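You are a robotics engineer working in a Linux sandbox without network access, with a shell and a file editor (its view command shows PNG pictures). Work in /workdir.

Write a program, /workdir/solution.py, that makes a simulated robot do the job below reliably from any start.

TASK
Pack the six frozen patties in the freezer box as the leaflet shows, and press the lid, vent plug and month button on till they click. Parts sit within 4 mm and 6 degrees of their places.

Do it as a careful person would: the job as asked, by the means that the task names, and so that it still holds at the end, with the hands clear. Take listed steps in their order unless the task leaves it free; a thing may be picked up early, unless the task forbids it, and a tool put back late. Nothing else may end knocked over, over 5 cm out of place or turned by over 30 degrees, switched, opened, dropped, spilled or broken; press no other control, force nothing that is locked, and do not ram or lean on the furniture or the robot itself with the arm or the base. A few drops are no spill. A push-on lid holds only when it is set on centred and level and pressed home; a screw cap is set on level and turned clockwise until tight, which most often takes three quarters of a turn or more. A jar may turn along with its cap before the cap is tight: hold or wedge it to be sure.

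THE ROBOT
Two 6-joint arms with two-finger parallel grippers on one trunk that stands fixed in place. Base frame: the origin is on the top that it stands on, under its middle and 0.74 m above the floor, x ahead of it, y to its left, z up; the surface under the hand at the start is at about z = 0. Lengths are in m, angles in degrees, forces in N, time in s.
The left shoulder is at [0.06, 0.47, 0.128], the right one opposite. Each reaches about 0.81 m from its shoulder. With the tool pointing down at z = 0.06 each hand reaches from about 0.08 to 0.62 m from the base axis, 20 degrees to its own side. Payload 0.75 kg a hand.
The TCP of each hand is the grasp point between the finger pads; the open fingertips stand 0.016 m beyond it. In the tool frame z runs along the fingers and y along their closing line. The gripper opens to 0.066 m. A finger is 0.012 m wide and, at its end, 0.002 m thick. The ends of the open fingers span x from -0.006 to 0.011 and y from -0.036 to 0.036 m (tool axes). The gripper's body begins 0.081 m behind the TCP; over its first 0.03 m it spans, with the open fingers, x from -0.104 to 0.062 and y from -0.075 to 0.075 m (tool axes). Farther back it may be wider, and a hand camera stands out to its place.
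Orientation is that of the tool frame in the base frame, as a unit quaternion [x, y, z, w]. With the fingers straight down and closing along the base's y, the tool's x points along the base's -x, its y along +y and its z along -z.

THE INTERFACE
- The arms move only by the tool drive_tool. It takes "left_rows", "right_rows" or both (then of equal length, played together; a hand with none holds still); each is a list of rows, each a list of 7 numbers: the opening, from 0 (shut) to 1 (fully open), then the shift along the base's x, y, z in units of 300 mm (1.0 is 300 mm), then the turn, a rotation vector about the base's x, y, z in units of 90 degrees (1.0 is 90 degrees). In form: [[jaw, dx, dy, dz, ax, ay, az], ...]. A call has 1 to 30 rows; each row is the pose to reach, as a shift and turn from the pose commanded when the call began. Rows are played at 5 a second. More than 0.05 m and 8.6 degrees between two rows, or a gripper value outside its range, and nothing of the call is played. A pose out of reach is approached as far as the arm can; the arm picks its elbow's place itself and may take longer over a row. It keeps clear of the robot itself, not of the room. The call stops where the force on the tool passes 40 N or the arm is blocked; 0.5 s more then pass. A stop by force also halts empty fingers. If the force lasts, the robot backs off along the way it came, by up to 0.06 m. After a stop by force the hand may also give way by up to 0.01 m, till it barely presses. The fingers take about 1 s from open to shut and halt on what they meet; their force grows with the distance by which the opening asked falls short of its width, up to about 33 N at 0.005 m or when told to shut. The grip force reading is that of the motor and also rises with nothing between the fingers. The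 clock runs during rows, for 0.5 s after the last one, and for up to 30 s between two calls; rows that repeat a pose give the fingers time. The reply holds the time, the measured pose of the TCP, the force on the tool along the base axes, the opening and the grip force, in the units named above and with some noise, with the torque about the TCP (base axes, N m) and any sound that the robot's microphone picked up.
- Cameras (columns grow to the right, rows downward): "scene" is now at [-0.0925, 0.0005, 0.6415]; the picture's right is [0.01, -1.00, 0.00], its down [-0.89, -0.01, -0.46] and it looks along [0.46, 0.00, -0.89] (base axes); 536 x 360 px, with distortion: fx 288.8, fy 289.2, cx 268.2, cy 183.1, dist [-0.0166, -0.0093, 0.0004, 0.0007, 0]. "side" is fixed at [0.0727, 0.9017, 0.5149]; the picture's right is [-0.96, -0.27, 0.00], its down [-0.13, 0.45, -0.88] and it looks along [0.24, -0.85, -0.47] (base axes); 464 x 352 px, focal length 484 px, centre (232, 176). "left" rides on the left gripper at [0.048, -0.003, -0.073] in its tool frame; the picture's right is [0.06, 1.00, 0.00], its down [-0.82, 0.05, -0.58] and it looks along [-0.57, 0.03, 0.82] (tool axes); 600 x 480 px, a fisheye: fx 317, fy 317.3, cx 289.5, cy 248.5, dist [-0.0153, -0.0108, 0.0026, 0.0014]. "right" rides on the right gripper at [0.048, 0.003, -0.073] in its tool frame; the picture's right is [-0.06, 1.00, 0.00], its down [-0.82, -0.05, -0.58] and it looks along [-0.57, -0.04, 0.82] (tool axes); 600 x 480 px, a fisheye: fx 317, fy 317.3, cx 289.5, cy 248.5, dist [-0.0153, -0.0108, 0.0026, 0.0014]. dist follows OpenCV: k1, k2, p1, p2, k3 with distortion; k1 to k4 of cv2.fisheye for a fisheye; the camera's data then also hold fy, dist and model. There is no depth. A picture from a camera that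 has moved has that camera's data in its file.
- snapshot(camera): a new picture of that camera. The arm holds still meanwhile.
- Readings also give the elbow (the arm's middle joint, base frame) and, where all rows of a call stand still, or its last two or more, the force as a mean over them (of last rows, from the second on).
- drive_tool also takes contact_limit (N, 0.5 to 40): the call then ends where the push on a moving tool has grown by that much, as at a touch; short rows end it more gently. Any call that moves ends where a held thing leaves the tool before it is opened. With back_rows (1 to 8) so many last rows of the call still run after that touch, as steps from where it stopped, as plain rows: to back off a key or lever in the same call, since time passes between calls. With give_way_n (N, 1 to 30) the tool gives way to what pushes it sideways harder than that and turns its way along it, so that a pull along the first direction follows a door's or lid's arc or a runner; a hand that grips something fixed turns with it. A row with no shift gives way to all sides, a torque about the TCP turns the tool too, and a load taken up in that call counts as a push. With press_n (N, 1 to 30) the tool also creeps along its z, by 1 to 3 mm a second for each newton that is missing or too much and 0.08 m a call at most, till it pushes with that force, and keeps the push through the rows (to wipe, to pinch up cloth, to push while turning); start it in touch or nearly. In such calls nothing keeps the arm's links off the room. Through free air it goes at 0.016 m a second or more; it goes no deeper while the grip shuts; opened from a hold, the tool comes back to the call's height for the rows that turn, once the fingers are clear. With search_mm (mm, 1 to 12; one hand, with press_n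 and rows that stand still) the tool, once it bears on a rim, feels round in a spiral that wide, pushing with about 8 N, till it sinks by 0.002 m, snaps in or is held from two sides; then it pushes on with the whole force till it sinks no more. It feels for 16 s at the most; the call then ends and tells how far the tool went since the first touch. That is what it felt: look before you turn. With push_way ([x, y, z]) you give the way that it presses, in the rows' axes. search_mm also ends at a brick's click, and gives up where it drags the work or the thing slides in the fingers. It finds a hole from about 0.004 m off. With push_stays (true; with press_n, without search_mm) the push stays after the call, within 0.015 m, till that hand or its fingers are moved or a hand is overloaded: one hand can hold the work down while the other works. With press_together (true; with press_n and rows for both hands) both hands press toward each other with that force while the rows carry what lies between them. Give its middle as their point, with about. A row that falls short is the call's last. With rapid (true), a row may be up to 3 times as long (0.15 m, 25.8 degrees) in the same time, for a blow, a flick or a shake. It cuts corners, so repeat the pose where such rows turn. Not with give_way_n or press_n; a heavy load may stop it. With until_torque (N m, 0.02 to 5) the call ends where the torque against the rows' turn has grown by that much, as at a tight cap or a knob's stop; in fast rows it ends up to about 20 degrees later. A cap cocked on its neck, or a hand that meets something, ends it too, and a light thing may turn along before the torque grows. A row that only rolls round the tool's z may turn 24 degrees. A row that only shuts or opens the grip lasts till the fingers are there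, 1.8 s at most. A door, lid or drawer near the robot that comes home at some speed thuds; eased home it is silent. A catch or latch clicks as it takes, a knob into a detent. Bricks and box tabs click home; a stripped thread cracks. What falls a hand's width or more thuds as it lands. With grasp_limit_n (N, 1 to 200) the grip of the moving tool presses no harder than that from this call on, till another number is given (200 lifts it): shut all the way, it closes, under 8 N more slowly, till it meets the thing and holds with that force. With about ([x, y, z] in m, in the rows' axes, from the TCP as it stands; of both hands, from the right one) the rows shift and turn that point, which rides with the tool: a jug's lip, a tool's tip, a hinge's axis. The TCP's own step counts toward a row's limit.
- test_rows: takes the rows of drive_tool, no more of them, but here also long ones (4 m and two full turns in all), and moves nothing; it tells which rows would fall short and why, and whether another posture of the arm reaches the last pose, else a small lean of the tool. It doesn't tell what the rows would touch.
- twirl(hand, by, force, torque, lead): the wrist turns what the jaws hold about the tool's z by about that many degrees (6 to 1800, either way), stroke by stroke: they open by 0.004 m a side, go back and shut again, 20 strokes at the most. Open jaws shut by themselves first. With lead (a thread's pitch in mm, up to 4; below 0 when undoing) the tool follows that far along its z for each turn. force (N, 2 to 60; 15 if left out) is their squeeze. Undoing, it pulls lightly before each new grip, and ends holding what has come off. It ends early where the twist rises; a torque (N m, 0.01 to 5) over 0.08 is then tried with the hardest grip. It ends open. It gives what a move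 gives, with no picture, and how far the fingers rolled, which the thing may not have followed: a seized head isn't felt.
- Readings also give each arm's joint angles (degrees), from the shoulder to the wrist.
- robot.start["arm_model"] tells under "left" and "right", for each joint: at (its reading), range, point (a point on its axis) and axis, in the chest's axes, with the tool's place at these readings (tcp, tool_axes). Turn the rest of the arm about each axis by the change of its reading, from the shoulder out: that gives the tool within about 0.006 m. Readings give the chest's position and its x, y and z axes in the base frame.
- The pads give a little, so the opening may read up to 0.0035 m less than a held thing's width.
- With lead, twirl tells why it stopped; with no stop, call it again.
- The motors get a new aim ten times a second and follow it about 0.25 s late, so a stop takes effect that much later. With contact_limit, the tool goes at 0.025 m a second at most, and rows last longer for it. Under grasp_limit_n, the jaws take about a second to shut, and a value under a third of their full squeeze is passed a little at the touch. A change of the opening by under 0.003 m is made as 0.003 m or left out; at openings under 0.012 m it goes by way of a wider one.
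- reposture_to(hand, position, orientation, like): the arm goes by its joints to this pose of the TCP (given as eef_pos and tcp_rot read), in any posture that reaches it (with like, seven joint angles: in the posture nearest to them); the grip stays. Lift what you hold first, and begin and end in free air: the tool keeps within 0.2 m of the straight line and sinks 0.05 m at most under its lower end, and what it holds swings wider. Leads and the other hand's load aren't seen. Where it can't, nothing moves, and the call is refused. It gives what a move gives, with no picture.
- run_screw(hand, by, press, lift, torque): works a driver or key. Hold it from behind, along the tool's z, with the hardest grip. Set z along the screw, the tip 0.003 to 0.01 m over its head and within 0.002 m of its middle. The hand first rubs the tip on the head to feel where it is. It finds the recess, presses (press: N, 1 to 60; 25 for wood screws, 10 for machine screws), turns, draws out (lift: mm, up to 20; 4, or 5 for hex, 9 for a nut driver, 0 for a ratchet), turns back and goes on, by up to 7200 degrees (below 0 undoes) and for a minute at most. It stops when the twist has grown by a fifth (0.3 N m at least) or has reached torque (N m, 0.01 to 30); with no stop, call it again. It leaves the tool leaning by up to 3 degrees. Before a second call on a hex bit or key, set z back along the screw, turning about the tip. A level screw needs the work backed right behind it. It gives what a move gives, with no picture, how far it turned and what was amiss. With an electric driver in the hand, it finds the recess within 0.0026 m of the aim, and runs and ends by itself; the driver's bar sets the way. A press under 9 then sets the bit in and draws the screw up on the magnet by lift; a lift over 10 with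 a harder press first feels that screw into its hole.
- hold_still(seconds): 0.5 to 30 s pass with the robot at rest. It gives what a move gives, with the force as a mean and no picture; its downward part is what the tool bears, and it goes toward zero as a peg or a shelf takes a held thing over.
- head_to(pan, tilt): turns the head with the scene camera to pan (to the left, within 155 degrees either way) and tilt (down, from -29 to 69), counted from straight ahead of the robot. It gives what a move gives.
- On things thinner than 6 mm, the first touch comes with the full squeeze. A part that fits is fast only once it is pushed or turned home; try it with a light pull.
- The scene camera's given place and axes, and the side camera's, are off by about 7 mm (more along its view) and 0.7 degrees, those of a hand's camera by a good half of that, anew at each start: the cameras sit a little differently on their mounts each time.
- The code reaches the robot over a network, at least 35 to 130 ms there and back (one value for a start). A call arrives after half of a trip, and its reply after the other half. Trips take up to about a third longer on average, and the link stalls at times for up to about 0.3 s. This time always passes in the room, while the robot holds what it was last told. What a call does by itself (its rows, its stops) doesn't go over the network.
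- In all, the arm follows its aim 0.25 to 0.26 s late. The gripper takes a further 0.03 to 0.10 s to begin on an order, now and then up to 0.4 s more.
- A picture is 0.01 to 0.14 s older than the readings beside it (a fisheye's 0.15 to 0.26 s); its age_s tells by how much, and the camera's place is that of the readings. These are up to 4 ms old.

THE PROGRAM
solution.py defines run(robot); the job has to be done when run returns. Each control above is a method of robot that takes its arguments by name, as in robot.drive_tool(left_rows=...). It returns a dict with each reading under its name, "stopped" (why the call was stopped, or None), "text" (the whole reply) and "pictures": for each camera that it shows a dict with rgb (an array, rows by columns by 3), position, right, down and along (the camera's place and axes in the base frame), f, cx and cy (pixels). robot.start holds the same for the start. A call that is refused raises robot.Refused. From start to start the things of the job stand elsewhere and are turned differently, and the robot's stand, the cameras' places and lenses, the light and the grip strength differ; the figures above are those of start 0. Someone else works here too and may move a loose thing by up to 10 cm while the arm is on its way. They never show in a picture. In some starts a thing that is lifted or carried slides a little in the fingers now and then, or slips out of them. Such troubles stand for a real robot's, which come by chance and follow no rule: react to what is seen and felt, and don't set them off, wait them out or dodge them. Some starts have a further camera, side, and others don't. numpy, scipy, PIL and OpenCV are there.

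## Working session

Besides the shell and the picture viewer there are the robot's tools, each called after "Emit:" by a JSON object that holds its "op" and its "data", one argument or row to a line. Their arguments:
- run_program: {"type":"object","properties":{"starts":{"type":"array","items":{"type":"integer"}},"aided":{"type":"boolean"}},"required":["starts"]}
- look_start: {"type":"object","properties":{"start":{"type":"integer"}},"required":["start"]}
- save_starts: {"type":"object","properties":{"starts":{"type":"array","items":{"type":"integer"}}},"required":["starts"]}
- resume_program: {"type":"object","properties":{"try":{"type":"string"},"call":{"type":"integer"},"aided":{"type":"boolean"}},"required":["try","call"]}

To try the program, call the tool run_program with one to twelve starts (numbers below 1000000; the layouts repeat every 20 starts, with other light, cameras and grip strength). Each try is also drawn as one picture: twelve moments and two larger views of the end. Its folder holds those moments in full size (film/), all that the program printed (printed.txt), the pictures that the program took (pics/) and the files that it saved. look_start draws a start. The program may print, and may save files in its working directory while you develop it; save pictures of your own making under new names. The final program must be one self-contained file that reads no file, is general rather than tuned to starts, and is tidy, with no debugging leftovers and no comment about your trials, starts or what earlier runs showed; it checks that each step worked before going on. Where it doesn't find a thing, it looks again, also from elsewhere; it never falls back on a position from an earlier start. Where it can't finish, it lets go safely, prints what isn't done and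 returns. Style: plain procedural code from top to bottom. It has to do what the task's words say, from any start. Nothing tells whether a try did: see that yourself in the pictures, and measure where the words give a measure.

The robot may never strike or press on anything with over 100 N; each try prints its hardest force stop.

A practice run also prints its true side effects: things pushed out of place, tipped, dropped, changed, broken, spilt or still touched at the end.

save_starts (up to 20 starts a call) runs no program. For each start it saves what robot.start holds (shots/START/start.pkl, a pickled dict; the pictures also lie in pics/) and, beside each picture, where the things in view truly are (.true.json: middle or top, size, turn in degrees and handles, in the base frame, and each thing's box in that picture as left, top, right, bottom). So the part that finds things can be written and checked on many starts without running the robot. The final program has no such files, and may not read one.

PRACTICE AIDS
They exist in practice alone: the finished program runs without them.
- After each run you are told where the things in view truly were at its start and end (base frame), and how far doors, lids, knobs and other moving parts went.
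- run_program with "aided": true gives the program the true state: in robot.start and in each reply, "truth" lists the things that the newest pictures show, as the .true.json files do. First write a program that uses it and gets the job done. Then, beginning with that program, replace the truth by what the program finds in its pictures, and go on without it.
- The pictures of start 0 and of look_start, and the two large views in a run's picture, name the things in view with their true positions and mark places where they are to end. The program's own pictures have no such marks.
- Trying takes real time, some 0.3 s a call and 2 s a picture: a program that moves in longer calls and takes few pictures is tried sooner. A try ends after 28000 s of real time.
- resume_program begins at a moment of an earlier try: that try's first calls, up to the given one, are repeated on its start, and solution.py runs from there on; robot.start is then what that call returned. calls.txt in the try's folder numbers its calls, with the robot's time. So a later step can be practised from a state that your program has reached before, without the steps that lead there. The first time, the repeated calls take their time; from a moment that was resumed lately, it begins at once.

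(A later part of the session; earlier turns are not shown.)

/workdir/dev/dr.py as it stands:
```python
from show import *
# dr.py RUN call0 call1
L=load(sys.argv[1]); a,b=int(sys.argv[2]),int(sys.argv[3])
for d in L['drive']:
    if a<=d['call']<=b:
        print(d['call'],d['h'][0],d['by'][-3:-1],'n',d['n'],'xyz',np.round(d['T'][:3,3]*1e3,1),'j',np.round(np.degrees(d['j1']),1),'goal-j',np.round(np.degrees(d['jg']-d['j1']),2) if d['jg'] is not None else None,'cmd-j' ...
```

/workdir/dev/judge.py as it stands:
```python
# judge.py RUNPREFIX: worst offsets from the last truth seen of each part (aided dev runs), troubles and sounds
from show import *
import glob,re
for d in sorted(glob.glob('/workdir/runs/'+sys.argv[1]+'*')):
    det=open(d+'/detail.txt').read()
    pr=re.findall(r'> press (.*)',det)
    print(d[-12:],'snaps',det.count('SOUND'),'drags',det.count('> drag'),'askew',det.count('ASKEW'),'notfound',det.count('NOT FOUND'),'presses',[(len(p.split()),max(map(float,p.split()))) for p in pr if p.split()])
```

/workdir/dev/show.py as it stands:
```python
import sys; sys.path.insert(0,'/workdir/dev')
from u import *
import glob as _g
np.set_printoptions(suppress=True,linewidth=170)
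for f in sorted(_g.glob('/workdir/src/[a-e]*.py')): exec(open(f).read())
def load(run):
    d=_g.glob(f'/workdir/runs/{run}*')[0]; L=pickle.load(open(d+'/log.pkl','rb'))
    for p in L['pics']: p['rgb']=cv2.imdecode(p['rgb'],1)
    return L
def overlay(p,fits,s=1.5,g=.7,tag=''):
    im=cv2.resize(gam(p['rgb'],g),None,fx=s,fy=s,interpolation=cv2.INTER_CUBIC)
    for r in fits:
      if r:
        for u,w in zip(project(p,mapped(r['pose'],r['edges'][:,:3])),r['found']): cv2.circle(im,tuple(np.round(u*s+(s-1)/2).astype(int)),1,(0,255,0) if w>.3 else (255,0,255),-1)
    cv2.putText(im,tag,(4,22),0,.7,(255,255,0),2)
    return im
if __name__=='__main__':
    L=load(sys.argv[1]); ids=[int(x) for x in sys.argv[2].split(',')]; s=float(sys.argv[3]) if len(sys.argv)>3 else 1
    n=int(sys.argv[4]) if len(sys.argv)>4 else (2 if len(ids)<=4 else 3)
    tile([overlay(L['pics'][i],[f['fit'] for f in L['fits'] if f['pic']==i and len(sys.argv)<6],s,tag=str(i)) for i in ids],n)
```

```bash
cd /workdir && python3 dev/judge.py 022; grep -E "=====|check_seat|drag|Trouble|patty .* z0.0(08|3|52)" runs/022_start125/detail.txt | cut -c1-160
```

```text
022_start123 snaps 3 drags 0 askew 0 notfound 2 presses [(16, 26.0), (12, 25.0), (24, 27.0)]
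022_start124 snaps 3 drags 2 askew 0 notfound 4 presses [(14, 24.0), (11, 24.0), (12, 25.0)]
022_start125 snaps 3 drags 2 askew 0 notfound 0 presses [(15, 23.0), (9, 26.0), (19, 27.0)]
022_start126 snaps 3 drags 0 askew 0 notfound 2 presses [(15, 23.0), (7, 24.0), (18, 24.0)]
022_start127 snaps 3 drags 1 askew 0 notfound 6 presses [(16, 27.0), (14, 24.0), (14, 23.0)]
022_start128 snaps 3 drags 1 askew 0 notfound 0 presses [(14, 26.0), (8, 24.0), (16, 27.0)]
022_start129 snaps 3 drags 1 askew 1 notfound 1 presses [(13, 23.0), (13, 25.0), (18, 23.0)]
022_start130 snaps 3 drags 2 askew 0 notfound 2 presses [(12, 23.0), (10, 23.0), (16, 28.0)]
022_start131 snaps 3 drags 1 askew 0 notfound 0 presses [(18, 27.0), (11, 25.0), (17, 28.0)]
022_start132 snaps 3 drags 3 askew 2 notfound 2 presses [(15, 26.0), (13, 25.0), (13, 26.0)]
===== survey [18.6, 6] 
===== deliver [97.5, 41] ('rack', [0.338, 0.492])
   > check_seat off rack [-0.5 -1.1  0.6] 
===== deliver [193.8, 96] ('patty', [0.278, 0.36])
  [21] patty 1.00 n60 at [139.4  39.4   6.4] -0.6 moved [ 4.2  0.5 -1.4 -0. ] true [0.134, 0.035] z0.008 y-30.0 t0
   > check_seat off patty [ 4.2  0.5 -1.4] 
   > drag [-4.2 -0.5] F 8 9 13 11 10 8 10 14 14 13 14 13 13 12 9 7 
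  [22] patty 1.00 n60 at [129.1  37.5   7.1] -0.5 moved [-3.2 -0.8 -0.9 -0. ] true [0.124, 0.033] z0.008 y-30.0 t0
   > check_seat off patty [-3.2 -0.8 -0.9] 
   > drag [3.2 0.8] F 3 8 11 11 11 10 10 10 11 12 12 13 12 13 13 11 7 
  [23] patty 1.00 n60 at [134.1  38.2   6.8] -0.4 moved [-1.2 -0.2 -1.2 -0. ] true [0.128, 0.034] z0.008 y-30.0 t0
   > check_seat off patty [-1.2 -0.2 -1.2] 
===== deliver [371.6, 202] ('patty', [0.378, 0.36])
  [30] patty 1.00 n60 at [221.7  36.4   7.5] -0.4 moved [-0.9  0.8 -0.5 -0. ] true [0.216, 0.033] z0.008 y109.0 t0
   > check_seat off patty [-0.9  0.8 -0.5] 
===== deliver [450.8, 246] ('rack', [0.473, 0.492])
   > check_seat off rack [-0.8 -0.4  0.4] 
===== deliver [535.5, 294] ('patty', [0.48, 0.36])
  [45] patty 0.98 n60 at [134.4  39.1  28.7] -0.5 moved [ 0.2  0.  -1.  -0. ] true [0.128, 0.035] z0.03 y70.0 t0
   > check_seat off patty [ 0.2  0.  -1. ] 
===== deliver [634.5, 343] ('patty', [0.278, -0.075])
  [53] patty 1.00 n60 at [194.2  35.8  30.2] 180.0 moved [ 0.2  1.2 -0.   0. ] true [0.215, 0.035] z0.03 y10.0 t0
   > check_seat off patty [ 0.2  1.2 -0. ] 
===== deliver [790.8, 422] ('rack', [0.335, -0.215])
   > check_seat off rack [-0.4  2.   0.2] 
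===== deliver [941.8, 499] ('patty', [0.378, -0.075])
  [75] patty 0.98 n60 at [205.9  36.1  51.5] 0.5 moved [ 0.1 -0.4 -0.4  0. ] true [0.226, 0.034] z0.052 y-40.0 t0
   > check_seat off patty [ 0.1 -0.4 -0.4] 
===== deliver [1101.4, 582] ('patty', [0.48, -0.075])
Trouble: a place is out of the right arm's reach
===== survey [1107.2, 584] 
===== deliver [1150.1, 596] ('patty', [0.485, -0.063])
  [90] patty 0.95 n60 at [119.2  35.7  51.4] -179.9 moved [ 1.2  0.7 -0.5 -0. ] true [0.139, 0.037] z0.052 y80.0 t0
   > check_seat off patty [ 1.2  0.7 -0.5] 
===== deliver [1304.9, 676] ('lid', [0.475, -0.195])
===== deliver [1456.8, 764] ('plug', [0.163, 0.547])
   > check_seat off plug [ 0.2 -4.4  0.1] 
===== deliver [1584.7, 842] ('plug', [0.164, 0.038])
   > check_seat off plug [-0.2 -1.6  2.6] 
===== deliver [1686.8, 902] ('button', [0.105, -0.085])
   > check_seat off button [ 0.1 -0.2  1.7] 
```

```bash
cd /workdir && grep -E "=====|grasp box|\] box|Trouble" runs/022_start125/detail.txt | cut -c1-140 | awk '{k=$(NF-4) $(NF-3)} /=====|grasp|Trouble/||k!=p {print} {p=k}'; grep -c "grasp box" runs/022*/detail.txt; grep -B8 -A8 ASKEW runs/022_start129/detail.txt | cut -c1-150
```

```text
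===== survey [18.6, 6] 
  [3] box 0.95 n195 at [236.9 164.5  73. ] 9.4 moved [-10.9   5.8  -0.    3.2] true [0.234, 0.168] z0.0 y-174.0 t0
   > grasp box left yaw 8 wrist 62 lean -0 room 0.153 opening 0.0026 
  [6] box 0.94 n216 at [189.7  38.5  73.1] -0.5 moved [-0.3 -1.   0.1 -0.3] true [0.184, 0.036] z0.0 y178.0 t0
===== deliver [97.5, 41] ('rack', [0.338, 0.492])
  [11] box 1.00 n99 at [190.3  38.6  73. ] -0.5 moved [ 0.6  0.  -0.1 -0. ] true [0.184, 0.036] z0.0 y178.0 t0
  [14] box 0.86 n214 at [190.1  38.5  72.9] -0.8 moved [-0.4 -0.1 -0.1 -0.3] true [0.183, 0.035] z0.0 y178.0 t0
===== deliver [193.8, 96] ('patty', [0.278, 0.36])
===== deliver [371.6, 202] ('patty', [0.378, 0.36])
  [31] box 0.95 n214 at [179.3  37.7  73. ] -0.6 moved [ 0.2  1.8 -0.1 -0.2] true [0.173, 0.034] z0.0 y179.0 t0
===== deliver [450.8, 246] ('rack', [0.473, 0.492])
  [35] box 0.99 n103 at [179.8  38.   72.9] -0.4 moved [ 0.4  0.3 -0.1  0.2] true [0.173, 0.034] z0.0 y179.0 t0
===== deliver [535.5, 294] ('patty', [0.48, 0.36])
  [46] box 0.97 n211 at [150.1  35.3  73. ] -0.1 moved [-27.5  -3.5   0.3   0.4] true [0.173, 0.034] z0.0 y179.0 t0
===== deliver [634.5, 343] ('patty', [0.278, -0.075])
  [54] box 0.88 n193 at [180.   38.   72.8] -0.1 moved [29.5  3.4 -0.4 -0.1] true [0.173, 0.034] z0.0 y179.0 t0
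   > grasp box left yaw -1 wrist 71 lean 0 room 0.087 opening 0.0027 
  [56] box 0.90 n216 at [190.6  39.1  73. ] 0.2 moved [ 0.2 -0.5  0.  -0.2] true [0.183, 0.036] z0.0 y180.0 t0
===== deliver [790.8, 422] ('rack', [0.335, -0.215])
  [61] box 0.81 n101 at [162.2  37.   73. ] 0.0 moved [ 0.3 -0.7 -0.2  0.1] true [0.183, 0.036] z0.0 y180.0 t0
   > grasp box left yaw 0 wrist 71 lean 0 room 0.097 opening 0.0027 
  [67] box 0.88 n215 at [190.6  38.3  73. ] 0.1 moved [ 0.3 -1.7  0.  -0.2] true [0.183, 0.035] z0.0 y180.0 t0
===== deliver [941.8, 499] ('patty', [0.378, -0.075])
  [76] box 0.73 n192 at [190.7  38.1  73. ] 0.2 moved [28.4  2.  -0.  -0.4] true [0.183, 0.035] z0.0 y180.0 t0
   > grasp box left yaw 0 wrist 71 lean -0 room 0.098 opening 0.0026 
  [78] box 0.91 n213 at [189.9  39.3  73. ] -0.1 moved [-0.5 -0.4 -0.  -0.1] true [0.182, 0.037] z0.0 y179.0 t0
===== deliver [1101.4, 582] ('patty', [0.48, -0.075])
Trouble: a place is out of the right arm's reach
===== survey [1107.2, 584] 
  [82] box 0.88 n200 at [189.8  39.3  73. ] -0.1 moved [-6.2 19.2 -0.   3.1] true [0.182, 0.037] z0.0 y179.0 t0
===== deliver [1150.1, 596] ('patty', [0.485, -0.063])
  [91] box 0.70 n192 at [189.8  39.2  73. ] -0.1 moved [28.3  4.1  0.  -0.2] true [0.182, 0.037] z0.0 y179.0 t0
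   > grasp box left yaw -0 wrist 70 lean -0 room 0.097 opening 0.0026 
  [93] box 0.92 n213 at [190.3  42.6  72.9] -0.1 moved [-0.2 -1.8 -0.1 -0. ] true [0.182, 0.04] z0.0 y179.0 t0
===== deliver [1304.9, 676] ('lid', [0.475, -0.195])
  [98] box 0.51 n89 at [161.7  40.8  72.9] -0.3 moved [ 0.5 -0.9 -0.1 -0.4] true [0.182, 0.04] z0.0 y179.0 t0
===== deliver [1456.8, 764] ('plug', [0.163, 0.547])
===== deliver [1584.7, 842] ('plug', [0.164, 0.038])
===== deliver [1686.8, 902] ('button', [0.105, -0.085])
runs/022_start123/detail.txt:1
runs/022_start124/detail.txt:1
runs/022_start125/detail.txt:5
runs/022_start126/detail.txt:1
runs/022_start127/detail.txt:1
runs/022_start128/detail.txt:1
runs/022_start129/detail.txt:1
runs/022_start130/detail.txt:1
runs/022_start131/detail.txt:1
runs/022_start132/detail.txt:1
   > grasp box left yaw -122 wrist -66 lean 0 room 0.153 opening 0.0027 
   > lower z 0.0678 miss [ 0.2  0.7 -3.9  0.6  0.2 -0. ] F [-0.5  1.4 13. ] 0.0039
   > release opening 0.0146 
  [6] box 0.92 n213 at [189.3  43.4  73. ] -0.2 moved [-0.5 -1.  -0.  -0.2] true [0.184, 0.044] z0.0 y179.0 t0
  [7] box 0.90 n216 at [189.1  43.4  73. ] -0.2 moved [-0.2  0.1 -0.   0.1] true [0.184, 0.044] z0.0 y179.0 t0
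===== deliver [103.3, 44] ('rack', [0.298, 0.507])
  [8] rack 0.83 n231 at [291.8 513.4   4.9] -89.1 moved [-5.7  5.9  2.9  0.9] true [0.295, 0.508] z0.004 y-90.0 t0
  [9] rack NOT FOUND true [0.319, 0.49] z0.004 y-90.0 t0
  [10] rack ASKEW 6 0.64 n112 at [313.3 500.2  12.1] -87.9 moved [ 21.5 -13.2   7.3   1. ] true [0.319, 0.49] z0.004 y-90.0 t0
   > lower z 0.0387 miss [-1.4  0.2  1.1  0.3  0.1  0. ] F [ 0.3 -0.7  4. ] -0.0011
   > grasp rack left yaw 2 wrist -5 lean 5 room 0.120 opening 0.0075 
  [11] held rack 0.59 n123 at [-10.2   0.8  25.1] change [-2.4  0.7  1.  -1.1 -5.2  0.4]
  [12] held rack 0.64 n124 at [-10.3   0.2  27.7] change [-0.2 -0.6  2.5  0.7 -0.7 -0.1]
  [12] box 1.00 n97 at [188.6  45.3  72.9] 0.1 moved [-0.5  1.8 -0.1  0.2] true [0.184, 0.044] z0.0 y179.0 t0
  [13] held rack 0.73 n124 at [-10.5  -0.5  31.3] change [-0.2 -0.8  3.6  1.8  0.3  0.1]
  [13] box 1.00 n93 at [188.6  45.4  72.9] 0.1 moved [-0.   0.1 -0.  -0. ] true [0.184, 0.044] z0.0 y179.0 t0
  [14] held rack 0.74 n124 at [-10.5  -0.4  31.3] change [0.  0.1 0.1 0.1 0.1 0. ]
```

```bash
cd /workdir && python3 dev/dr.py 022_start125 138 190 | awk '{print}' | cut -c1-62,100- | grep -v "^1[67][0-9]" | sed 's/goal-j None//' | cut -c1-150 | head -40
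```

```text
138 l ['move', 'drive'] n 7 xyz [146.9  41.2 105.4] j [77.4 19  0.17 -0.18 -0.14  0.06  0.19] cmd-j [ 0.17 -0.65 -0.55 -0.03  0.2   0.34] F [ 0.  1. -
139 l ['move', 'drive'] n 5 xyz [145.3  39.6 114.4] j [77.6 19 -0.13  0.38 -0.1  -0.19 -0.26] cmd-j [-0.05 -0.95  0.01 -0.   -0.05 -0.11] F [-0. -1. -
140 l ['move', 'drive'] n 5 xyz [148.6  41.2 139.2] j [77.2 17 -0.09 -0.02 -0.07  0.12  0.06] cmd-j [ 0.08 -0.91 -0.39 -0.18  0.26 -0.09] F [ 0. -1. -
141 l ['move', 'drive'] n 4 xyz [148.1  38.3 140.8] j [77.5 18 -0.07  0.26  0.11 -0.18  0.14] cmd-j [-0.07  0.46 -0.11 -0.   -0.32 -0.01] F [-2. 11. -
143 l ['secure', 'touch'] n 0 xyz [148.3  36.9 141.4] j [77.5  cmd-j [ 0.15  0.21  0.06 -0.12 -0.49 -0.16] F [-2.  9. -2.]
144 l ['move', 'drive'] n 13 xyz [141.8  42.1  49.5] j [78.2 23  0.14 -0.51 -0.01 -0.01 -0.06] cmd-j [ 0.19  0.96 -0.14  0.1  -0.15  0.09] F [-0. -2. 
145 l ['move', 'drive'] n 4 xyz [142.1  39.6  49.9] j [78.2 23 -0.15  0.06 -0.02 -0.11  0.31] cmd-j [ 0.16  0.67 -0.31 -0.01 -0.26  0.16] F [-1.  6.  
146 l ['move', 'drive'] n 4 xyz [142.   39.7  47.7] j [78.2 23  0.09  0.15 -0.01 -0.4  -0.07] cmd-j [ 0.16  0.91  0.51 -0.13 -0.54  0.08] F [ 0. -2.  
147 l ['move', 'drive'] n 4 xyz [142.1  39.9  44.7] j [78.2 23 -0.14  0.11  0.01 -0.3  -0.07] cmd-j [ 0.15  0.68  0.48 -0.1  -0.44 -0.22] F [-0.  0.  
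148 l ['move', 'drive'] n 4 xyz [142.2  38.4  42.6] j [78.2 23 -0.07  0.09 -0.    0.14 -0.07] cmd-j [ 0.14  0.75  0.46 -0.07 -0.   -0.22] F [ 0. -2.  
149 l ['f', 'drag'] n 2 xyz [142.3  38.6  42.1] j [78.2 23.9 9 [ 0.17  1.02  0.36 -0.11  0.02 -0.2 ] F [ 1. -3.  8.]
150 l ['f', 'drag'] n 2 xyz [142.3  38.6  42.1] j [78.2 23.8 9 [ 0.2   1.29  0.37 -0.15  0.16 -0.22] F [0. 0. 9.]
151 l ['f', 'drag'] n 2 xyz [142.3  38.4  42. ] j [78.2 23.8 9 [ 0.2   1.59  0.3  -0.13  0.46 -0.3 ] F [ 1. -3. 13.]
152 l ['f', 'drag'] n 2 xyz [142.2  38.4  42. ] j [78.2 23.8 9 [ 0.47  1.65  0.21 -0.14  0.62 -0.18] F [ 0.  4. 11.]
153 l ['f', 'drag'] n 2 xyz [142.1  38.5  42. ] j [78.2 23.8 9 [ 0.72  1.7   0.12 -0.09  0.76  0.03] F [ 1.  3. 10.]
154 l ['f', 'drag'] n 2 xyz [141.4  39.   42. ] j [78.4 23.9 9 [ 0.84  1.61  0.27  0.14  0.4  -0.28] F [1. 6. 8.]
155 l ['f', 'drag'] n 2 xyz [141.   39.1  42. ] j [78.5 23.9 9 [ 0.96  1.6   0.28  0.32  0.26 -0.48] F [ 2.  6. 10.]
156 l ['f', 'drag'] n 2 xyz [140.6  38.7  42. ] j [78.5 23.9 9 [ 1.1   1.58  0.33  0.35  0.2  -0.48] F [ 3. -3. 14.]
157 l ['f', 'drag'] n 2 xyz [140.4  38.7  42. ] j [78.5 23.9 9 [ 1.23  1.58  0.32  0.43  0.16 -0.55] F [ 4. -2. 14.]
158 l ['f', 'drag'] n 2 xyz [140.   38.5  42. ] j [78.5 23.9 9 [ 1.34  1.57  0.33  0.44  0.12 -0.41] F [ 3.  1. 13.]
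159 l ['f', 'drag'] n 2 xyz [139.6  38.3  42. ] j [78.6 23.9 9 [ 1.39  1.57  0.33  0.52  0.13 -0.36] F [ 3.  1. 14.]
180 l ['move', 'drive'] n 4 xyz [131.4  36.6  43.9] j [79.6 23 -0.    0.19 -0.08 -0.13 -0.18] cmd-j [ 0.11  0.82  0.55 -0.19 -0.27 -0.03] F [ 0. -1.  
181 l ['f', 'drag'] n 2 xyz [131.2  37.5  42.1] j [79.6 23.9 9 [ 0.15  0.91  0.45 -0.18  0.02  0.15] F [-1.  6.  3.]
182 l ['f', 'drag'] n 2 xyz [131.2  37.5  42.1] j [79.6 23.9 9 [ 0.15  1.13  0.52 -0.17 -0.05  0.14] F [0. 3. 8.]
183 l ['f', 'drag'] n 2 xyz [131.2  37.4  42. ] j [79.6 23.9 9 [ 0.14  1.34  0.6  -0.17 -0.1   0.14] F [ 1.  0. 11.]
184 l ['f', 'drag'] n 2 xyz [131.2  37.4  42. ] j [79.6 23.9 9 [-0.08  1.33  0.61 -0.17 -0.16 -0.07] F [ 0.  1. 11.]
185 l ['f', 'drag'] n 2 xyz [131.3  37.2  42.1] j [79.6 23.9 9 [-0.29  1.35  0.6  -0.18 -0.2  -0.28] F [-1.  2. 11.]
186 l ['f', 'drag'] n 2 xyz [131.3  37.2  42.1] j [79.6 23.9 9 [-0.47  1.34  0.61 -0.23 -0.24 -0.26] F [-2.  4. 10.]
187 l ['f', 'drag'] n 2 xyz [131.5  37.   42.1] j [79.6 23.9 9 [-0.66  1.31  0.66 -0.26 -0.31 -0.19] F [-2.  4. 10.]
188 l ['f', 'drag'] n 2 xyz [131.7  37.   42. ] j [79.5 24.  9 [-0.8   1.27  0.71 -0.37 -0.35 -0.06] F [-2.  3. 10.]
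189 l ['f', 'drag'] n 2 xyz [132.  37.  42.] j [79.5 24.  93.90.93  1.23  0.77 -0.43 -0.43  0.07] F [-2. -0. 11.]
190 l ['f', 'drag'] n 2 xyz [132.3  36.9  42.1] j [79.4 24.  9 [-0.98  1.2   0.83 -0.62 -0.48  0.24] F [-3. -1. 12.]
```

```bash
cd /workdir && wc -l src/*.py && cat src/f_job.py
```

```text
  177 src/a_geom.py
  241 src/b_edges.py
   90 src/c_find.py
  286 src/d_arm.py
  164 src/e_look.py
  477 src/f_job.py
 1435 total
# ---------------------------------------------------------------- the survey

ORDER = ["rack", "patty", "patty"] * 3 + ["lid", "plug", "button"]
PUSH_FITS = ("lid", "plug", "button")
SIGHT_HEIGHT = {"lid": 0.016, "rack": 0.008, "patty": 0.012, "plug": 0.009, "button": 0.009}
# the TCP's height over the thing's origin, where that origin lies along the tool's x, and the opening before the grip
GRIPS = {"rack": (0.026, -0.008, 0.022), "lid": (0.02, -0.008, 0.036), "patty": (0.0262, PAD_X, FULL_OPENING),
         "plug": (0.0205, PAD_X, 0.038), "button": (0.0205, PAD_X, 0.05)}


def loose_thing(kind, place):
    """A part that lies on the table or on a tray."""
    height = 0.002 + LID_DEPTH * (kind == "lid")
    return {"kind": kind, "pose": at_height(place, height), "rests at": height, "height spread": 0.002, "sits": False}


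def hand_over(pose, yaw, height, x=PAD_X):
    """The tool pointing down at this height over the pose, whose origin then lies at the tool's x."""
    return frame(*pose[:2, 3], pose[2, 3] + height, yaw) @ FINGERS_DOWN @ frame(x=-x)


def leaned(pose, lean):
    """The tool leaned by some degrees about the line through its fingertips, whose lower corners keep their height."""
    tips = frame(x=PAD_X, z=0.016)
    return shifted(pose @ tips @ twist([0, 0, 0, 0, np.radians(lean), 0]) @ inv(tips), 0.00008 * abs(lean) * UP)


def nearest_arm(rig, pose):
    return min(rig["arms"], key=lambda arm: norm(pose[:2, 3] - arm["points"][0, :2]))


def make_way(rig, arm):
    for other in rig["arms"]:
        if other is not arm:
            park(rig, other)


def ease(rig, arm, pose):
    """How well the arm can hold the tool like this: by reach and room round the hand, then by a wrist near its middle."""
    _, distance, _, wrist, _, lean, _ = unrolled(arm, pose)
    sine, cosine = np.sin(np.radians(wrist)), np.cos(np.radians(wrist))
    # The robot keeps its gripper's body off the arm's foot; that body is narrowest on the camera's side.
    off_foot = distance - 0.147 - 0.047 * min(1.3 * abs(sine), 1) + 0.046 * lean * cosine
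    return (min(room(rig, arm, pose), 0.03) + min(spare_reach(arm, pose) - 0.02, 0) + 10 * min(off_foot, 0)
            - 0.01 * abs(wrist) / 180 - (abs(wrist) > WRIST_RANGE))


def packed(rig, kind):
    return [thing for thing in rig["packed"] if thing["kind"] == kind]


def loose(rig, kind):
    return [thing for thing in rig["loose"] if thing["kind"] == kind]


def failures_at(rig, place):
    """The tool's poses at which something has gone wrong over this place."""
    return [pose for pose in rig["failures"] if apart(pose, place) < 0.03]


def outer_part(rig):
    """What shows of the box from above: the lid once it is on."""
    return (packed(rig, "lid") or [rig["box"]])[0]


def carry_along(rig, thing):
    """The box and all in it follow one of its parts that has been located anew."""
    rig["box"]["pose"] = thing["pose"] @ inv(thing["seat"])
    for part in rig["packed"]:
        part["pose"] = rig["box"]["pose"] @ part["seat"]


def look_at_box(rig, arm, span):
    """Locates the box from above, with the fingers across its long axis, as they bring racks and lid."""
    outer = outer_part(rig)
    make_way(rig, arm)
    arm["jaw"] = FULL_OPENING
    view = max((hand_over(outer["pose"], yaw_of(outer["pose"]) + turn, 0.075) for turn in (90, -90)),
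               key=lambda pose: ease(rig, arm, pose))
    travel(rig, arm, view)
    look_at(rig, arm, outer, span, packed(rig, "plug"))
    carry_along(rig, outer)
    rig["last arm"] = arm


def survey(rig, wanted):
    """Finds the box and the loose parts with the head's camera, from one side after another till the wanted kind shows."""
    box, outer, box_found = rig["box"], outer_part(rig), False
    for pan, outward in ((4, 0), (22, 30), (-18, -20)):
        for arm in rig["arms"]:
            park(rig, arm, outward)
        rig["robot"].head_to(pan=pan, tilt=60)
        pic = rig["robot"].snapshot(camera="scene")["pictures"]["scene"]
        rig["leaflet"] = sight_leaflet(pic)
        reach = np.min([norm(GRID[..., :2] - arm["points"][0, :2], axis=-1) for arm in rig["arms"]], axis=0)
        allowed = (GRID[..., 0] < rig["leaflet"][0]) | (abs(GRID[..., 1] - rig["leaflet"][1]) > LEAFLET_HALF_WIDTH + 0.03)
        allowed &= (reach > 0.08) & (reach < 0.66) & (GRID[..., 0] > -0.07)
        near = abs(GRID[..., 1]) < 0.35 if box["pose"] is None else outside("box", box["pose"], GRID) < 0.07
        if outer is box:
            places = sight_box(pic, allowed & near, bool(rig["packed"]))
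        else:
            places = sightings(pic, "lid", outer["rests at"], near)
        for place in places:
            known = outer["pose"]
            turn = 0 if known is None or abs(wrapped(yaw_of(place) - yaw_of(known))) < 90 else 180
            outer["pose"] = place @ frame(yaw=turn)
            try:
                look_at_box(rig, nearest_arm(rig, place), 0.045)
                break
            except Trouble:
                outer["pose"] = known
        else:
            continue
        # The hand has seen the box more exactly; the head's picture is shifted to agree with it.
        error = (outer["pose"] - place)[:3, 3] * [1, 1, 0]
        pic["position"] = np.array(pic["position"]) + error
        rig["leaflet"] = rig["leaflet"] + error[:2]
        back = inv(box["pose"])
        behind_box = blocked(block(0, 0, LID_X, LID_Y, -BOX_HEIGHT, 0.01, 0.004), mapped(back, pic["position"]),
                             mapped(back, GRID.reshape(-1, 3))).reshape(allowed.shape)
        rig["bare"] = (likeness(tints_at(pic, 0.006), "wood") > 0.4) | behind_box
        rig["loose"] = []
        for kind, height in SIGHT_HEIGHT.items():
            places = sightings(pic, kind, height, allowed & ~behind_box)
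            places.sort(key=lambda pose: len(failures_at(rig, pose)) // 2)
            for pose in places[:ORDER.count(kind) - len(packed(rig, kind))]:
                rig["loose"].append(loose_thing(kind, pose))
                allowed &= outside(kind, pose, GRID) > 0
        if wanted is None or loose(rig, wanted):
            return
        box_found = True
    if not box_found or wanted not in RADIUS:
        raise Trouble("the %s is nowhere to be seen" % (wanted if box_found else "box"))
    # The box may hide a small thing from the head; a hand is sent to look behind it.
    places = [shifted(box["pose"], [BOX_X + 0.04, y, 0]) for y in (-0.04, 0.04)]
    rig["loose"].append(loose_thing(wanted, min(places, key=lambda pose: len(failures_at(rig, pose)))))


# ---------------------------------------------------------------- bringing the box within reach of both hands


def box_ease(rig, pose):
    """How much reach and room both hands have to spare over the two ends of a box that stands like this."""
    ends = [hand_over(pose @ frame(x=x), yaw_of(pose) + 90, 0.06) for x in PEG_X.values()]
    return min(min(spare_reach(arm, end), norm(end[:2, 3]) - 0.115) for arm in rig["arms"] for end in ends)


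def box_spot(rig):
    """A bare spot on the table where both hands reach the box well."""
    taken = ~rig["bare"]
    for thing in rig["loose"]:
        taken |= outside(thing["kind"], thing["pose"], GRID) < 0.012
    taken = GRID[cv2.morphologyEx(taken.astype(np.uint8), cv2.MORPH_OPEN, np.ones((3, 3))) > 0]
    taken = taken[(abs(taken[:, 0] - 0.22) < 0.2) & (abs(taken[:, 1]) < 0.2)]
    spots = [frame(x, y, BOX_HEIGHT) for x in np.arange(0.19, 0.26, 0.01) for y in np.arange(-0.07, 0.071, 0.005)]
    margins = [(box_ease(rig, spot), np.min(outside("box", spot, taken), initial=0.04)) for spot in spots]
    return spots[np.argmax([min(pair) + 0.1 * sum(pair) for pair in margins])]


def box_holds(rig):
    """The ways to take the box, as tool poses in its frame: by the middle of a wall, or by the lid's handle."""
    if packed(rig, "lid"):
        return [hand_over(frame(z=LID_PLATE), yaw, GRIPS["lid"][0]) for yaw in (90, -90)]
    x, y = BOX_X - BOX_WALL / 2, BOX_Y - BOX_WALL / 2
    walls = [(frame(y=y), 0), (frame(y=-y), 0), (frame(x=x), 90), (frame(x=-x), 90)]
    return [hand_over(wall, yaw + flip, -0.002) for wall, yaw in walls for flip in (0, 180)]


def bring_box(rig):
    """Sets the box down between the arms, its long axis pointing ahead, unless it stands well enough."""
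    box, outer = rig["box"], outer_part(rig)
    goal = box_spot(rig) @ frame(yaw=180 * (abs(wrapped(yaw_of(box["pose"]))) > 90))
    turn = wrapped(yaw_of(goal) - yaw_of(box["pose"]))
    if abs(turn) < 20 and box_ease(rig, box["pose"]) > min(0.008, box_ease(rig, goal) - 0.015):
        return

    def merit(choice):
        arm, hold = choice
        ends = [shifted(pose @ hold, 0.04 * UP) for pose in (box["pose"], goal)]
        start, end = (unrolled(arm, pose) for pose in ends)
        long_way_round = abs(end[0] + end[3] - start[0] - start[3] - turn) > 90
        return min(ease(rig, arm, pose) for pose in ends) - 0.1 * abs(hold[0, 3]) - long_way_round

    arm, hold = max(((arm, hold) for arm in rig["arms"] for hold in box_holds(rig)), key=merit)
    make_way(rig, arm)
    arm["jaw"] = 0.02 if outer is box else GRIPS["lid"][2]
    for height, span in ((0.075, 0.03), (0.045, 0.01)):
        travel(rig, arm, shifted(box["pose"] @ hold, height * UP), BOX_HEIGHT + height)
        look_at(rig, arm, outer, span, packed(rig, "plug"))
        carry_along(rig, outer)
    settle(rig, arm, shifted(box["pose"] @ hold, 0.025 * UP), 0.001)
    grasp(rig, arm, outer, box["pose"] @ hold)
    rise(rig, arm, tool_pose(arm)[2, 3] + 0.035, 0.015)
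    down = goal @ outer["seat"] @ inv(arm["grip"])
    move(rig, arm, shifted(down, 0.035 * UP), 0.02)
    if lower(rig, arm, shifted(down, -0.001 * UP), 0.008) > 0.007:
        raise Trouble("something lies under the box")
    release(rig, arm)
    outer["pose"] = at_height(outer["pose"], outer["rests at"])
    look_at_box(rig, arm, 0.02)


# ---------------------------------------------------------------- picking up


def grasp(rig, arm, thing, pose):
    """Goes down round the thing, shuts the fingers and checks by their opening that they hold it."""
    if lower(rig, arm, pose, 0.009) > 0.004:
        raise Trouble("something is in the fingers' way at the %s" % thing["kind"])
    set_jaw(rig, arm, 0.0)
    if abs(arm["opening"] - GRIP_WIDTH[thing["kind"]]) > 0.0015 + 0.03 * GRIP_WIDTH[thing["kind"]]:
        raise Trouble("the fingers missed the %s" % thing["kind"])
    arm["held"], arm["linked"], arm["taken at"] = thing, None, at_height(within_reach(arm, pose), tool_pose(arm)[2, 3])
    arm["grip"] = inv(arm["taken at"]) @ thing["pose"]
    arm["level hold"] = levelled(thing["pose"]) @ inv(arm["grip"])


def release(rig, arm, gap_each_side=0.006):
    let_go(arm)
    set_jaw(rig, arm, min(arm["opening"] + 2 * gap_each_side, FULL_OPENING))
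    rise(rig, arm, max(0.105, tool_pose(arm)[2, 3] + 0.03), 0.02)


def clutter(rig, arm, pic, thing, pose):
    """How much stands where the open fingers come down and shut: the box, or edges in the picture, such as a tray's rim."""
    half = GRIPS[thing["kind"]][2] / 2
    flanks = mapped(pose, [[x, side * y, -0.035] for x in (-0.028, 0.028) for y in (half, half + 0.025) for side in (1, -1)])
    cost = max(0.01 - outside("lid", rig["box"]["pose"], flanks).min(), 0) * 10 * (thing["rests at"] < 0.02)
    if pic is not None:
        tips = mapped(pose, [[x, side * y, 0.018] for x in np.linspace(-0.01, 0.016, 14)
                             for y in np.linspace(RADIUS[thing["kind"]], half + 0.009, 10) for side in (1, -1)])
        tips = mapped(inv(tool_pose(arm) @ arm["mount"]), tips)
        uv = project(pic, tips[~hidden(covers_for(arm, [thing]), tips)])[None]
        if uv.size:
            shades = np.log(np.array([sample(smooth(pic, 1.5), uv + step)[0] for step in ([2, 0], [-2, 0], [0, 2], [0, -2])]) + 15)
            slope = np.hypot(shades[0] - shades[1], shades[2] - shades[3]).max(-1)
            hues = shades[0] - shades[0].mean(1, keepdims=True)
            cost += 0.3 * np.maximum(slope - 0.12, 0).mean() + 0.1 * np.maximum(norm(hues - np.median(hues, 0), axis=1) - 0.1, 0).mean()
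    return cost


def grip_pose(thing, turn, lean):
    height, x, _ = GRIPS[thing["kind"]]
    return leaned(thing["pose"] @ hand_over(frame(), turn, height, x), lean)


def best_grip(rig, arm, thing, pic=None):
    """The hand's turn against the thing and its lean, which lets it reach round things very near or far."""
    is_round = thing["kind"] in RADIUS

    def merit(grip):
        pose = grip_pose(thing, *grip)
        failures = sum(abs(wrapped(yaw_of(pose) - yaw_of(other), 180 if is_round else 360)) < 25
                       for other in failures_at(rig, pose))
        return (ease(rig, arm, pose) - 0.0004 * abs(grip[1]) - 0.02 * failures
                - (clutter(rig, arm, pic, thing, pose) if is_round else 0))

    leans = (0, 12, 25) if unrolled(arm, grip_pose(thing, 0, 0))[1] < 0.3 else (0, -8, -16)
    return max(product(range(0, 360, 10), leans) if is_round else [(90, 0), (270, 0)], key=merit)


def pick(rig, arm, thing):
    make_way(rig, arm)
    arm["jaw"] = FULL_OPENING
    travel(rig, arm, at_height(grip_pose(thing, *best_grip(rig, arm, thing)), TRAVEL_HEIGHT))
    grip = best_grip(rig, arm, thing, look_at(rig, arm, thing, 0.045))
    arm["jaw"] = GRIPS[thing["kind"]][2]
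    travel(rig, arm, shifted(grip_pose(thing, *grip), 0.04 * UP))
    look_at(rig, arm, thing, 0.012)
    settle(rig, arm, shifted(grip_pose(thing, *grip), 0.02 * UP), 0.001)
    grasp(rig, arm, thing, grip_pose(thing, *grip))
    rise(rig, arm, tool_pose(arm)[2, 3] + 0.04, 0.02)
    measure_grip(arm, take_picture(rig, arm))


# ---------------------------------------------------------------- setting in place

# The hand's turns against a seat: patties are held across the box, racks and lid along it.
SEAT_TURNS = {"patty": (0, 180), "rack": (90, 270), "lid": (90, 270), "plug": (90, 270, 0, 180), "button": (90, 270, 0, 180)}


def next_seat(rig, kind):
    """The part that takes the next thing of this kind, and the thing's place on it."""
    count = len(packed(rig, kind))
    if kind == "rack":
        return rig["box"], frame(z=BOX_FLOOR + count * RACK_HEIGHT - BOX_HEIGHT)
    if kind == "patty":
        return packed(rig, "rack")[-1], frame(x=RING_X * (-1) ** count, z=RACK_PLATE)
    if kind == "lid":
        return rig["box"], frame(z=LID_PLATE)
    return packed(rig, "lid")[0], frame(x=PEG_X[kind])


def lying_on(rig, holder):
    return [] if holder is rig["box"] else [part for part in rig["packed"] if part["holder"] is holder]


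def holding_at(arm, place, turn):
    """The tool's pose that brings the held thing to the place; a round one is held as it was taken."""
    if arm["held"]["kind"] in RADIUS:
        tool = frame(yaw=yaw_of(place) + turn - yaw_of(arm["level hold"])) @ arm["level hold"]
        return shifted(tool, place[:3, 3] - (tool @ arm["grip"])[:3, 3])
    return min((place @ frame(yaw=flip) @ inv(arm["grip"]) for flip in (0, 180)),
               key=lambda tool: abs(wrapped(yaw_of(tool) - yaw_of(place) - turn)))


def set_down(rig, arm, holder, seat):
    """Lines the held thing up over its seat by sight and lowers it there; gives the tool's pose at the seat."""
    kind = arm["held"]["kind"]
    # The height at which the thing just clears the rim or the peg. Racks and lid are looked past, from a little ahead.
    clear = BOX_HEIGHT + {"lid": LID_DEPTH, "plug": 0.014, "button": 0.014}.get(kind, 0)
    views = ((0, 0.035), (0, 0.015)) if kind in RADIUS else ((-0.02, 0.045), (-0.016, 0.018))
    turn = max(SEAT_TURNS[kind], key=lambda turn: ease(rig, arm, holding_at(arm, at_height(holder["pose"] @ seat, clear), turn)))

    def over(z):
        return holding_at(arm, at_height(holder["pose"] @ seat, z), turn)

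    for _ in range(3):
        for (ahead, height), span in zip(views, (0.02, 0.006)):
            travel(rig, arm, over(clear + height) @ frame(x=ahead), over(clear + height)[2, 3])
            look_at(rig, arm, holder, span, lying_on(rig, holder))
        settle(rig, arm, over(clear + 0.008), 0.001)
        measure_grip(arm, take_picture(rig, arm))
        settle(rig, arm, over(clear + 0.003))
        goal = over((holder["pose"] @ seat)[2, 3] + (0.002 if kind in PUSH_FITS else -0.001))
        # Deeper down, the box is too narrow for the fingers to open round a patty; it sinks the last bit by itself.
        goal = at_height(goal, max(goal[2, 3], 0.039)) if kind == "patty" else goal
        if lower(rig, arm, over(clear - 0.006), 0.005) < 0.003 and lower(rig, arm, goal, 0.011) < 0.004:
            return goal
        rise(rig, arm, over(clear + 0.02)[2, 3], 0.015)
    raise Trouble("the %s does not go down to its seat" % kind)


def deliver(rig, arm, thing):
    """Takes a part to its seat. Once it has left the fingers there, even by a slip, it counts as packed but unchecked."""
    kind = thing["kind"]
    holder, seat = next_seat(rig, kind)
    pick(rig, arm, thing)
    thing.update({"clicks before": rig["clicks"], "home": False})
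    try:
        spot = set_down(rig, arm, holder, seat)
        if kind == "lid":
            press(rig, arm, thing, spot, 0.01)
        release(rig, arm, 0.0018 if kind == "patty" else 0.006)
    finally:
        place = holder["pose"] @ seat
        if not arm["held"] and apart(thing["pose"], place) < 0.04:
            flip = 180 * (abs(wrapped(yaw_of(thing["pose"]) - yaw_of(place))) > 90)
            thing.update({"holder": holder, "seat": holder["seat"] @ seat @ frame(yaw=flip),
                          "rests at": place[2, 3], "height spread": 0.001 if kind in PEG_X else 0.003})
            rig["packed"].append(thing)


# ---------------------------------------------------------------- making sure that a part sits right


def check_seat(rig, arm, thing):
    """Looks at the part packed last and its holder together; gives the part's place on the holder."""
    kind, holder = thing["kind"], thing["holder"]
    beside = [part for part in lying_on(rig, holder) if part is not thing]
    arm["jaw"] = FULL_OPENING
    for turn, span in ((0, 0.012), (0, 0.04), (90, 0.04)):
        yaws = [yaw_of(tool_pose(arm)) + side * turn for side in (1, -1)]
        views = [at_height(hand_over(rig["box"]["pose"] @ thing["seat"], yaw, 0), TRAVEL_HEIGHT) for yaw in yaws]
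        travel(rig, arm, max(views, key=lambda view: ease(rig, arm, view)))
        pic = take_picture(rig, arm) if kind == "lid" else look_at(rig, arm, holder, 0.012, lying_on(rig, holder))
        carry_along(rig, holder)
        place = thing["pose"]
        if locate(arm, pic, thing, span, beside):
            return place
    rig["packed"].pop()
    raise Trouble("the %s is not at its seat" % kind)


def touch(rig, arm, kind, place):
    """Brings the shut fingertips down till they all but touch the middle of a part that lies at this place."""
    top = hand_over(place, yaw_of(tool_pose(arm)), HEIGHT.get(kind, LID_HANDLE) + 0.019)
    set_jaw(rig, arm, 0.0)
    settle(rig, arm, shifted(top, 0.008 * UP))
    lower(rig, arm, top, 0.004)
    return top


def secure(rig, arm, thing):
    """Shifts a patty into its ring, presses a push fit home, or lifts a part and seats it anew, until it sits right."""
    kind, presses = thing["kind"], 0
    for attempt in range(5):
        if thing["home"]:
            break
        place = check_seat(rig, arm, thing)
        off = gap(thing["pose"], place)
        centred = norm(off[:2]) < (0.0022 + 0.0004 * attempt if kind == "patty" else 0.004)
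        if kind not in PUSH_FITS and centred and abs(off[2]) < 0.005 and tilt_of(thing["pose"]) < 5:
            break
        if kind == "patty":
            touch(rig, arm, kind, thing["pose"] if off[2] > 0.004 else at_height(thing["pose"], place[2, 3]))
            drag(rig, arm, -off[:3])
        elif kind in PUSH_FITS and (clicked(rig, thing) or centred and presses < 2):
            presses += 1
            press(rig, arm, thing, touch(rig, arm, kind, place), 0.011)
        else:
            presses = 0
            deliver(rig, arm, rig["packed"].pop())
        rise(rig, arm, TRAVEL_HEIGHT, 0.02)
    else:
        raise Trouble("the %s does not sit right" % kind)
    thing.update({"sits": True, "height spread": 0.001, "pose": rig["box"]["pose"] @ thing["seat"]})


# ---------------------------------------------------------------- the job


def put_back(rig, arm):
    """Sets a held thing down where it was taken, and leaves the hand open and high."""
    if arm["held"]:
        travel(rig, arm, shifted(arm["taken at"], 0.03 * UP), TRAVEL_HEIGHT if arm["held"] is not outer_part(rig) else 0.11)
        lower(rig, arm, arm["taken at"], 0.008)
        release(rig, arm)
    if arm["jaw"] == 0:
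        set_jaw(rig, arm, min(arm["opening"] + 0.004, FULL_OPENING))
    rise(rig, arm, TRAVEL_HEIGHT, 0.02)


def pack_next(rig, kind):
    """Packs one part of this kind, or goes on with the one that has not been checked yet."""
    unchecked = not all(part["sits"] for part in rig["packed"])
    if not loose(rig, kind):
        for arm in rig["arms"]:
            put_back(rig, arm)
        for arm in rig["arms"]:
            if arm["mount"] is arm["stated mount"]:
                make_way(rig, arm)
                calibrate_camera(rig, arm)
        survey(rig, None if unchecked else kind)
    if not unchecked:
        bring_box(rig)
        thing = max(loose(rig, kind), key=lambda thing: (thing["pose"][1, 3] > rig["leaflet"][1], -thing["pose"][0, 3]))
        rig["loose"] = [other for other in rig["loose"] if other is not thing]
        arm = nearest_arm(rig, thing["pose"])
        if kind in ("rack", "lid") or arm is not rig["last arm"]:
            look_at_box(rig, arm, 0.045)
        deliver(rig, arm, thing)
    secure(rig, rig["last arm"], rig["packed"][-1])


def insist(rig, step, *arguments):
    """Tries a step until it works, each time with a new look at the table; tells whether it did."""
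    for _ in range(6):
        try:
            step(rig, *arguments)
            return True
        except (Trouble, rig["robot"].Refused) as trouble:
            print("Trouble:", trouble)
            rig["loose"] = []
            rig["failures"] += [tool_pose(arm) for arm in rig["arms"] if tool_pose(arm)[2, 3] < 0.18]
    return False


def stand_clear(rig):
    for arm in rig["arms"]:
        put_back(rig, arm)
        park(rig, arm)


def run(robot):
    box = {"kind": "box", "pose": None, "rests at": BOX_HEIGHT, "height spread": 0.0005, "sits": True, "seat": np.eye(4)}
    rig = {"robot": robot, "arms": [new_arm(robot.start, name) for name in ("right", "left")], "last arm": None,
           "box": box, "leaflet": np.array([1.0, 0.0]), "loose": [], "packed": [], "failures": [], "clicks": 0}
    done = 0
    while done < len(ORDER) and insist(rig, pack_next, ORDER[done]):
        done += 1
    if not insist(rig, stand_clear):
        print("Not done: the hands are not clear.")
    if done < len(ORDER):
        print("Not done: %s." % ", ".join(ORDER[done:]))
    else:
        print("The box is packed; lid, vent plug and month button have clicked home.")
```

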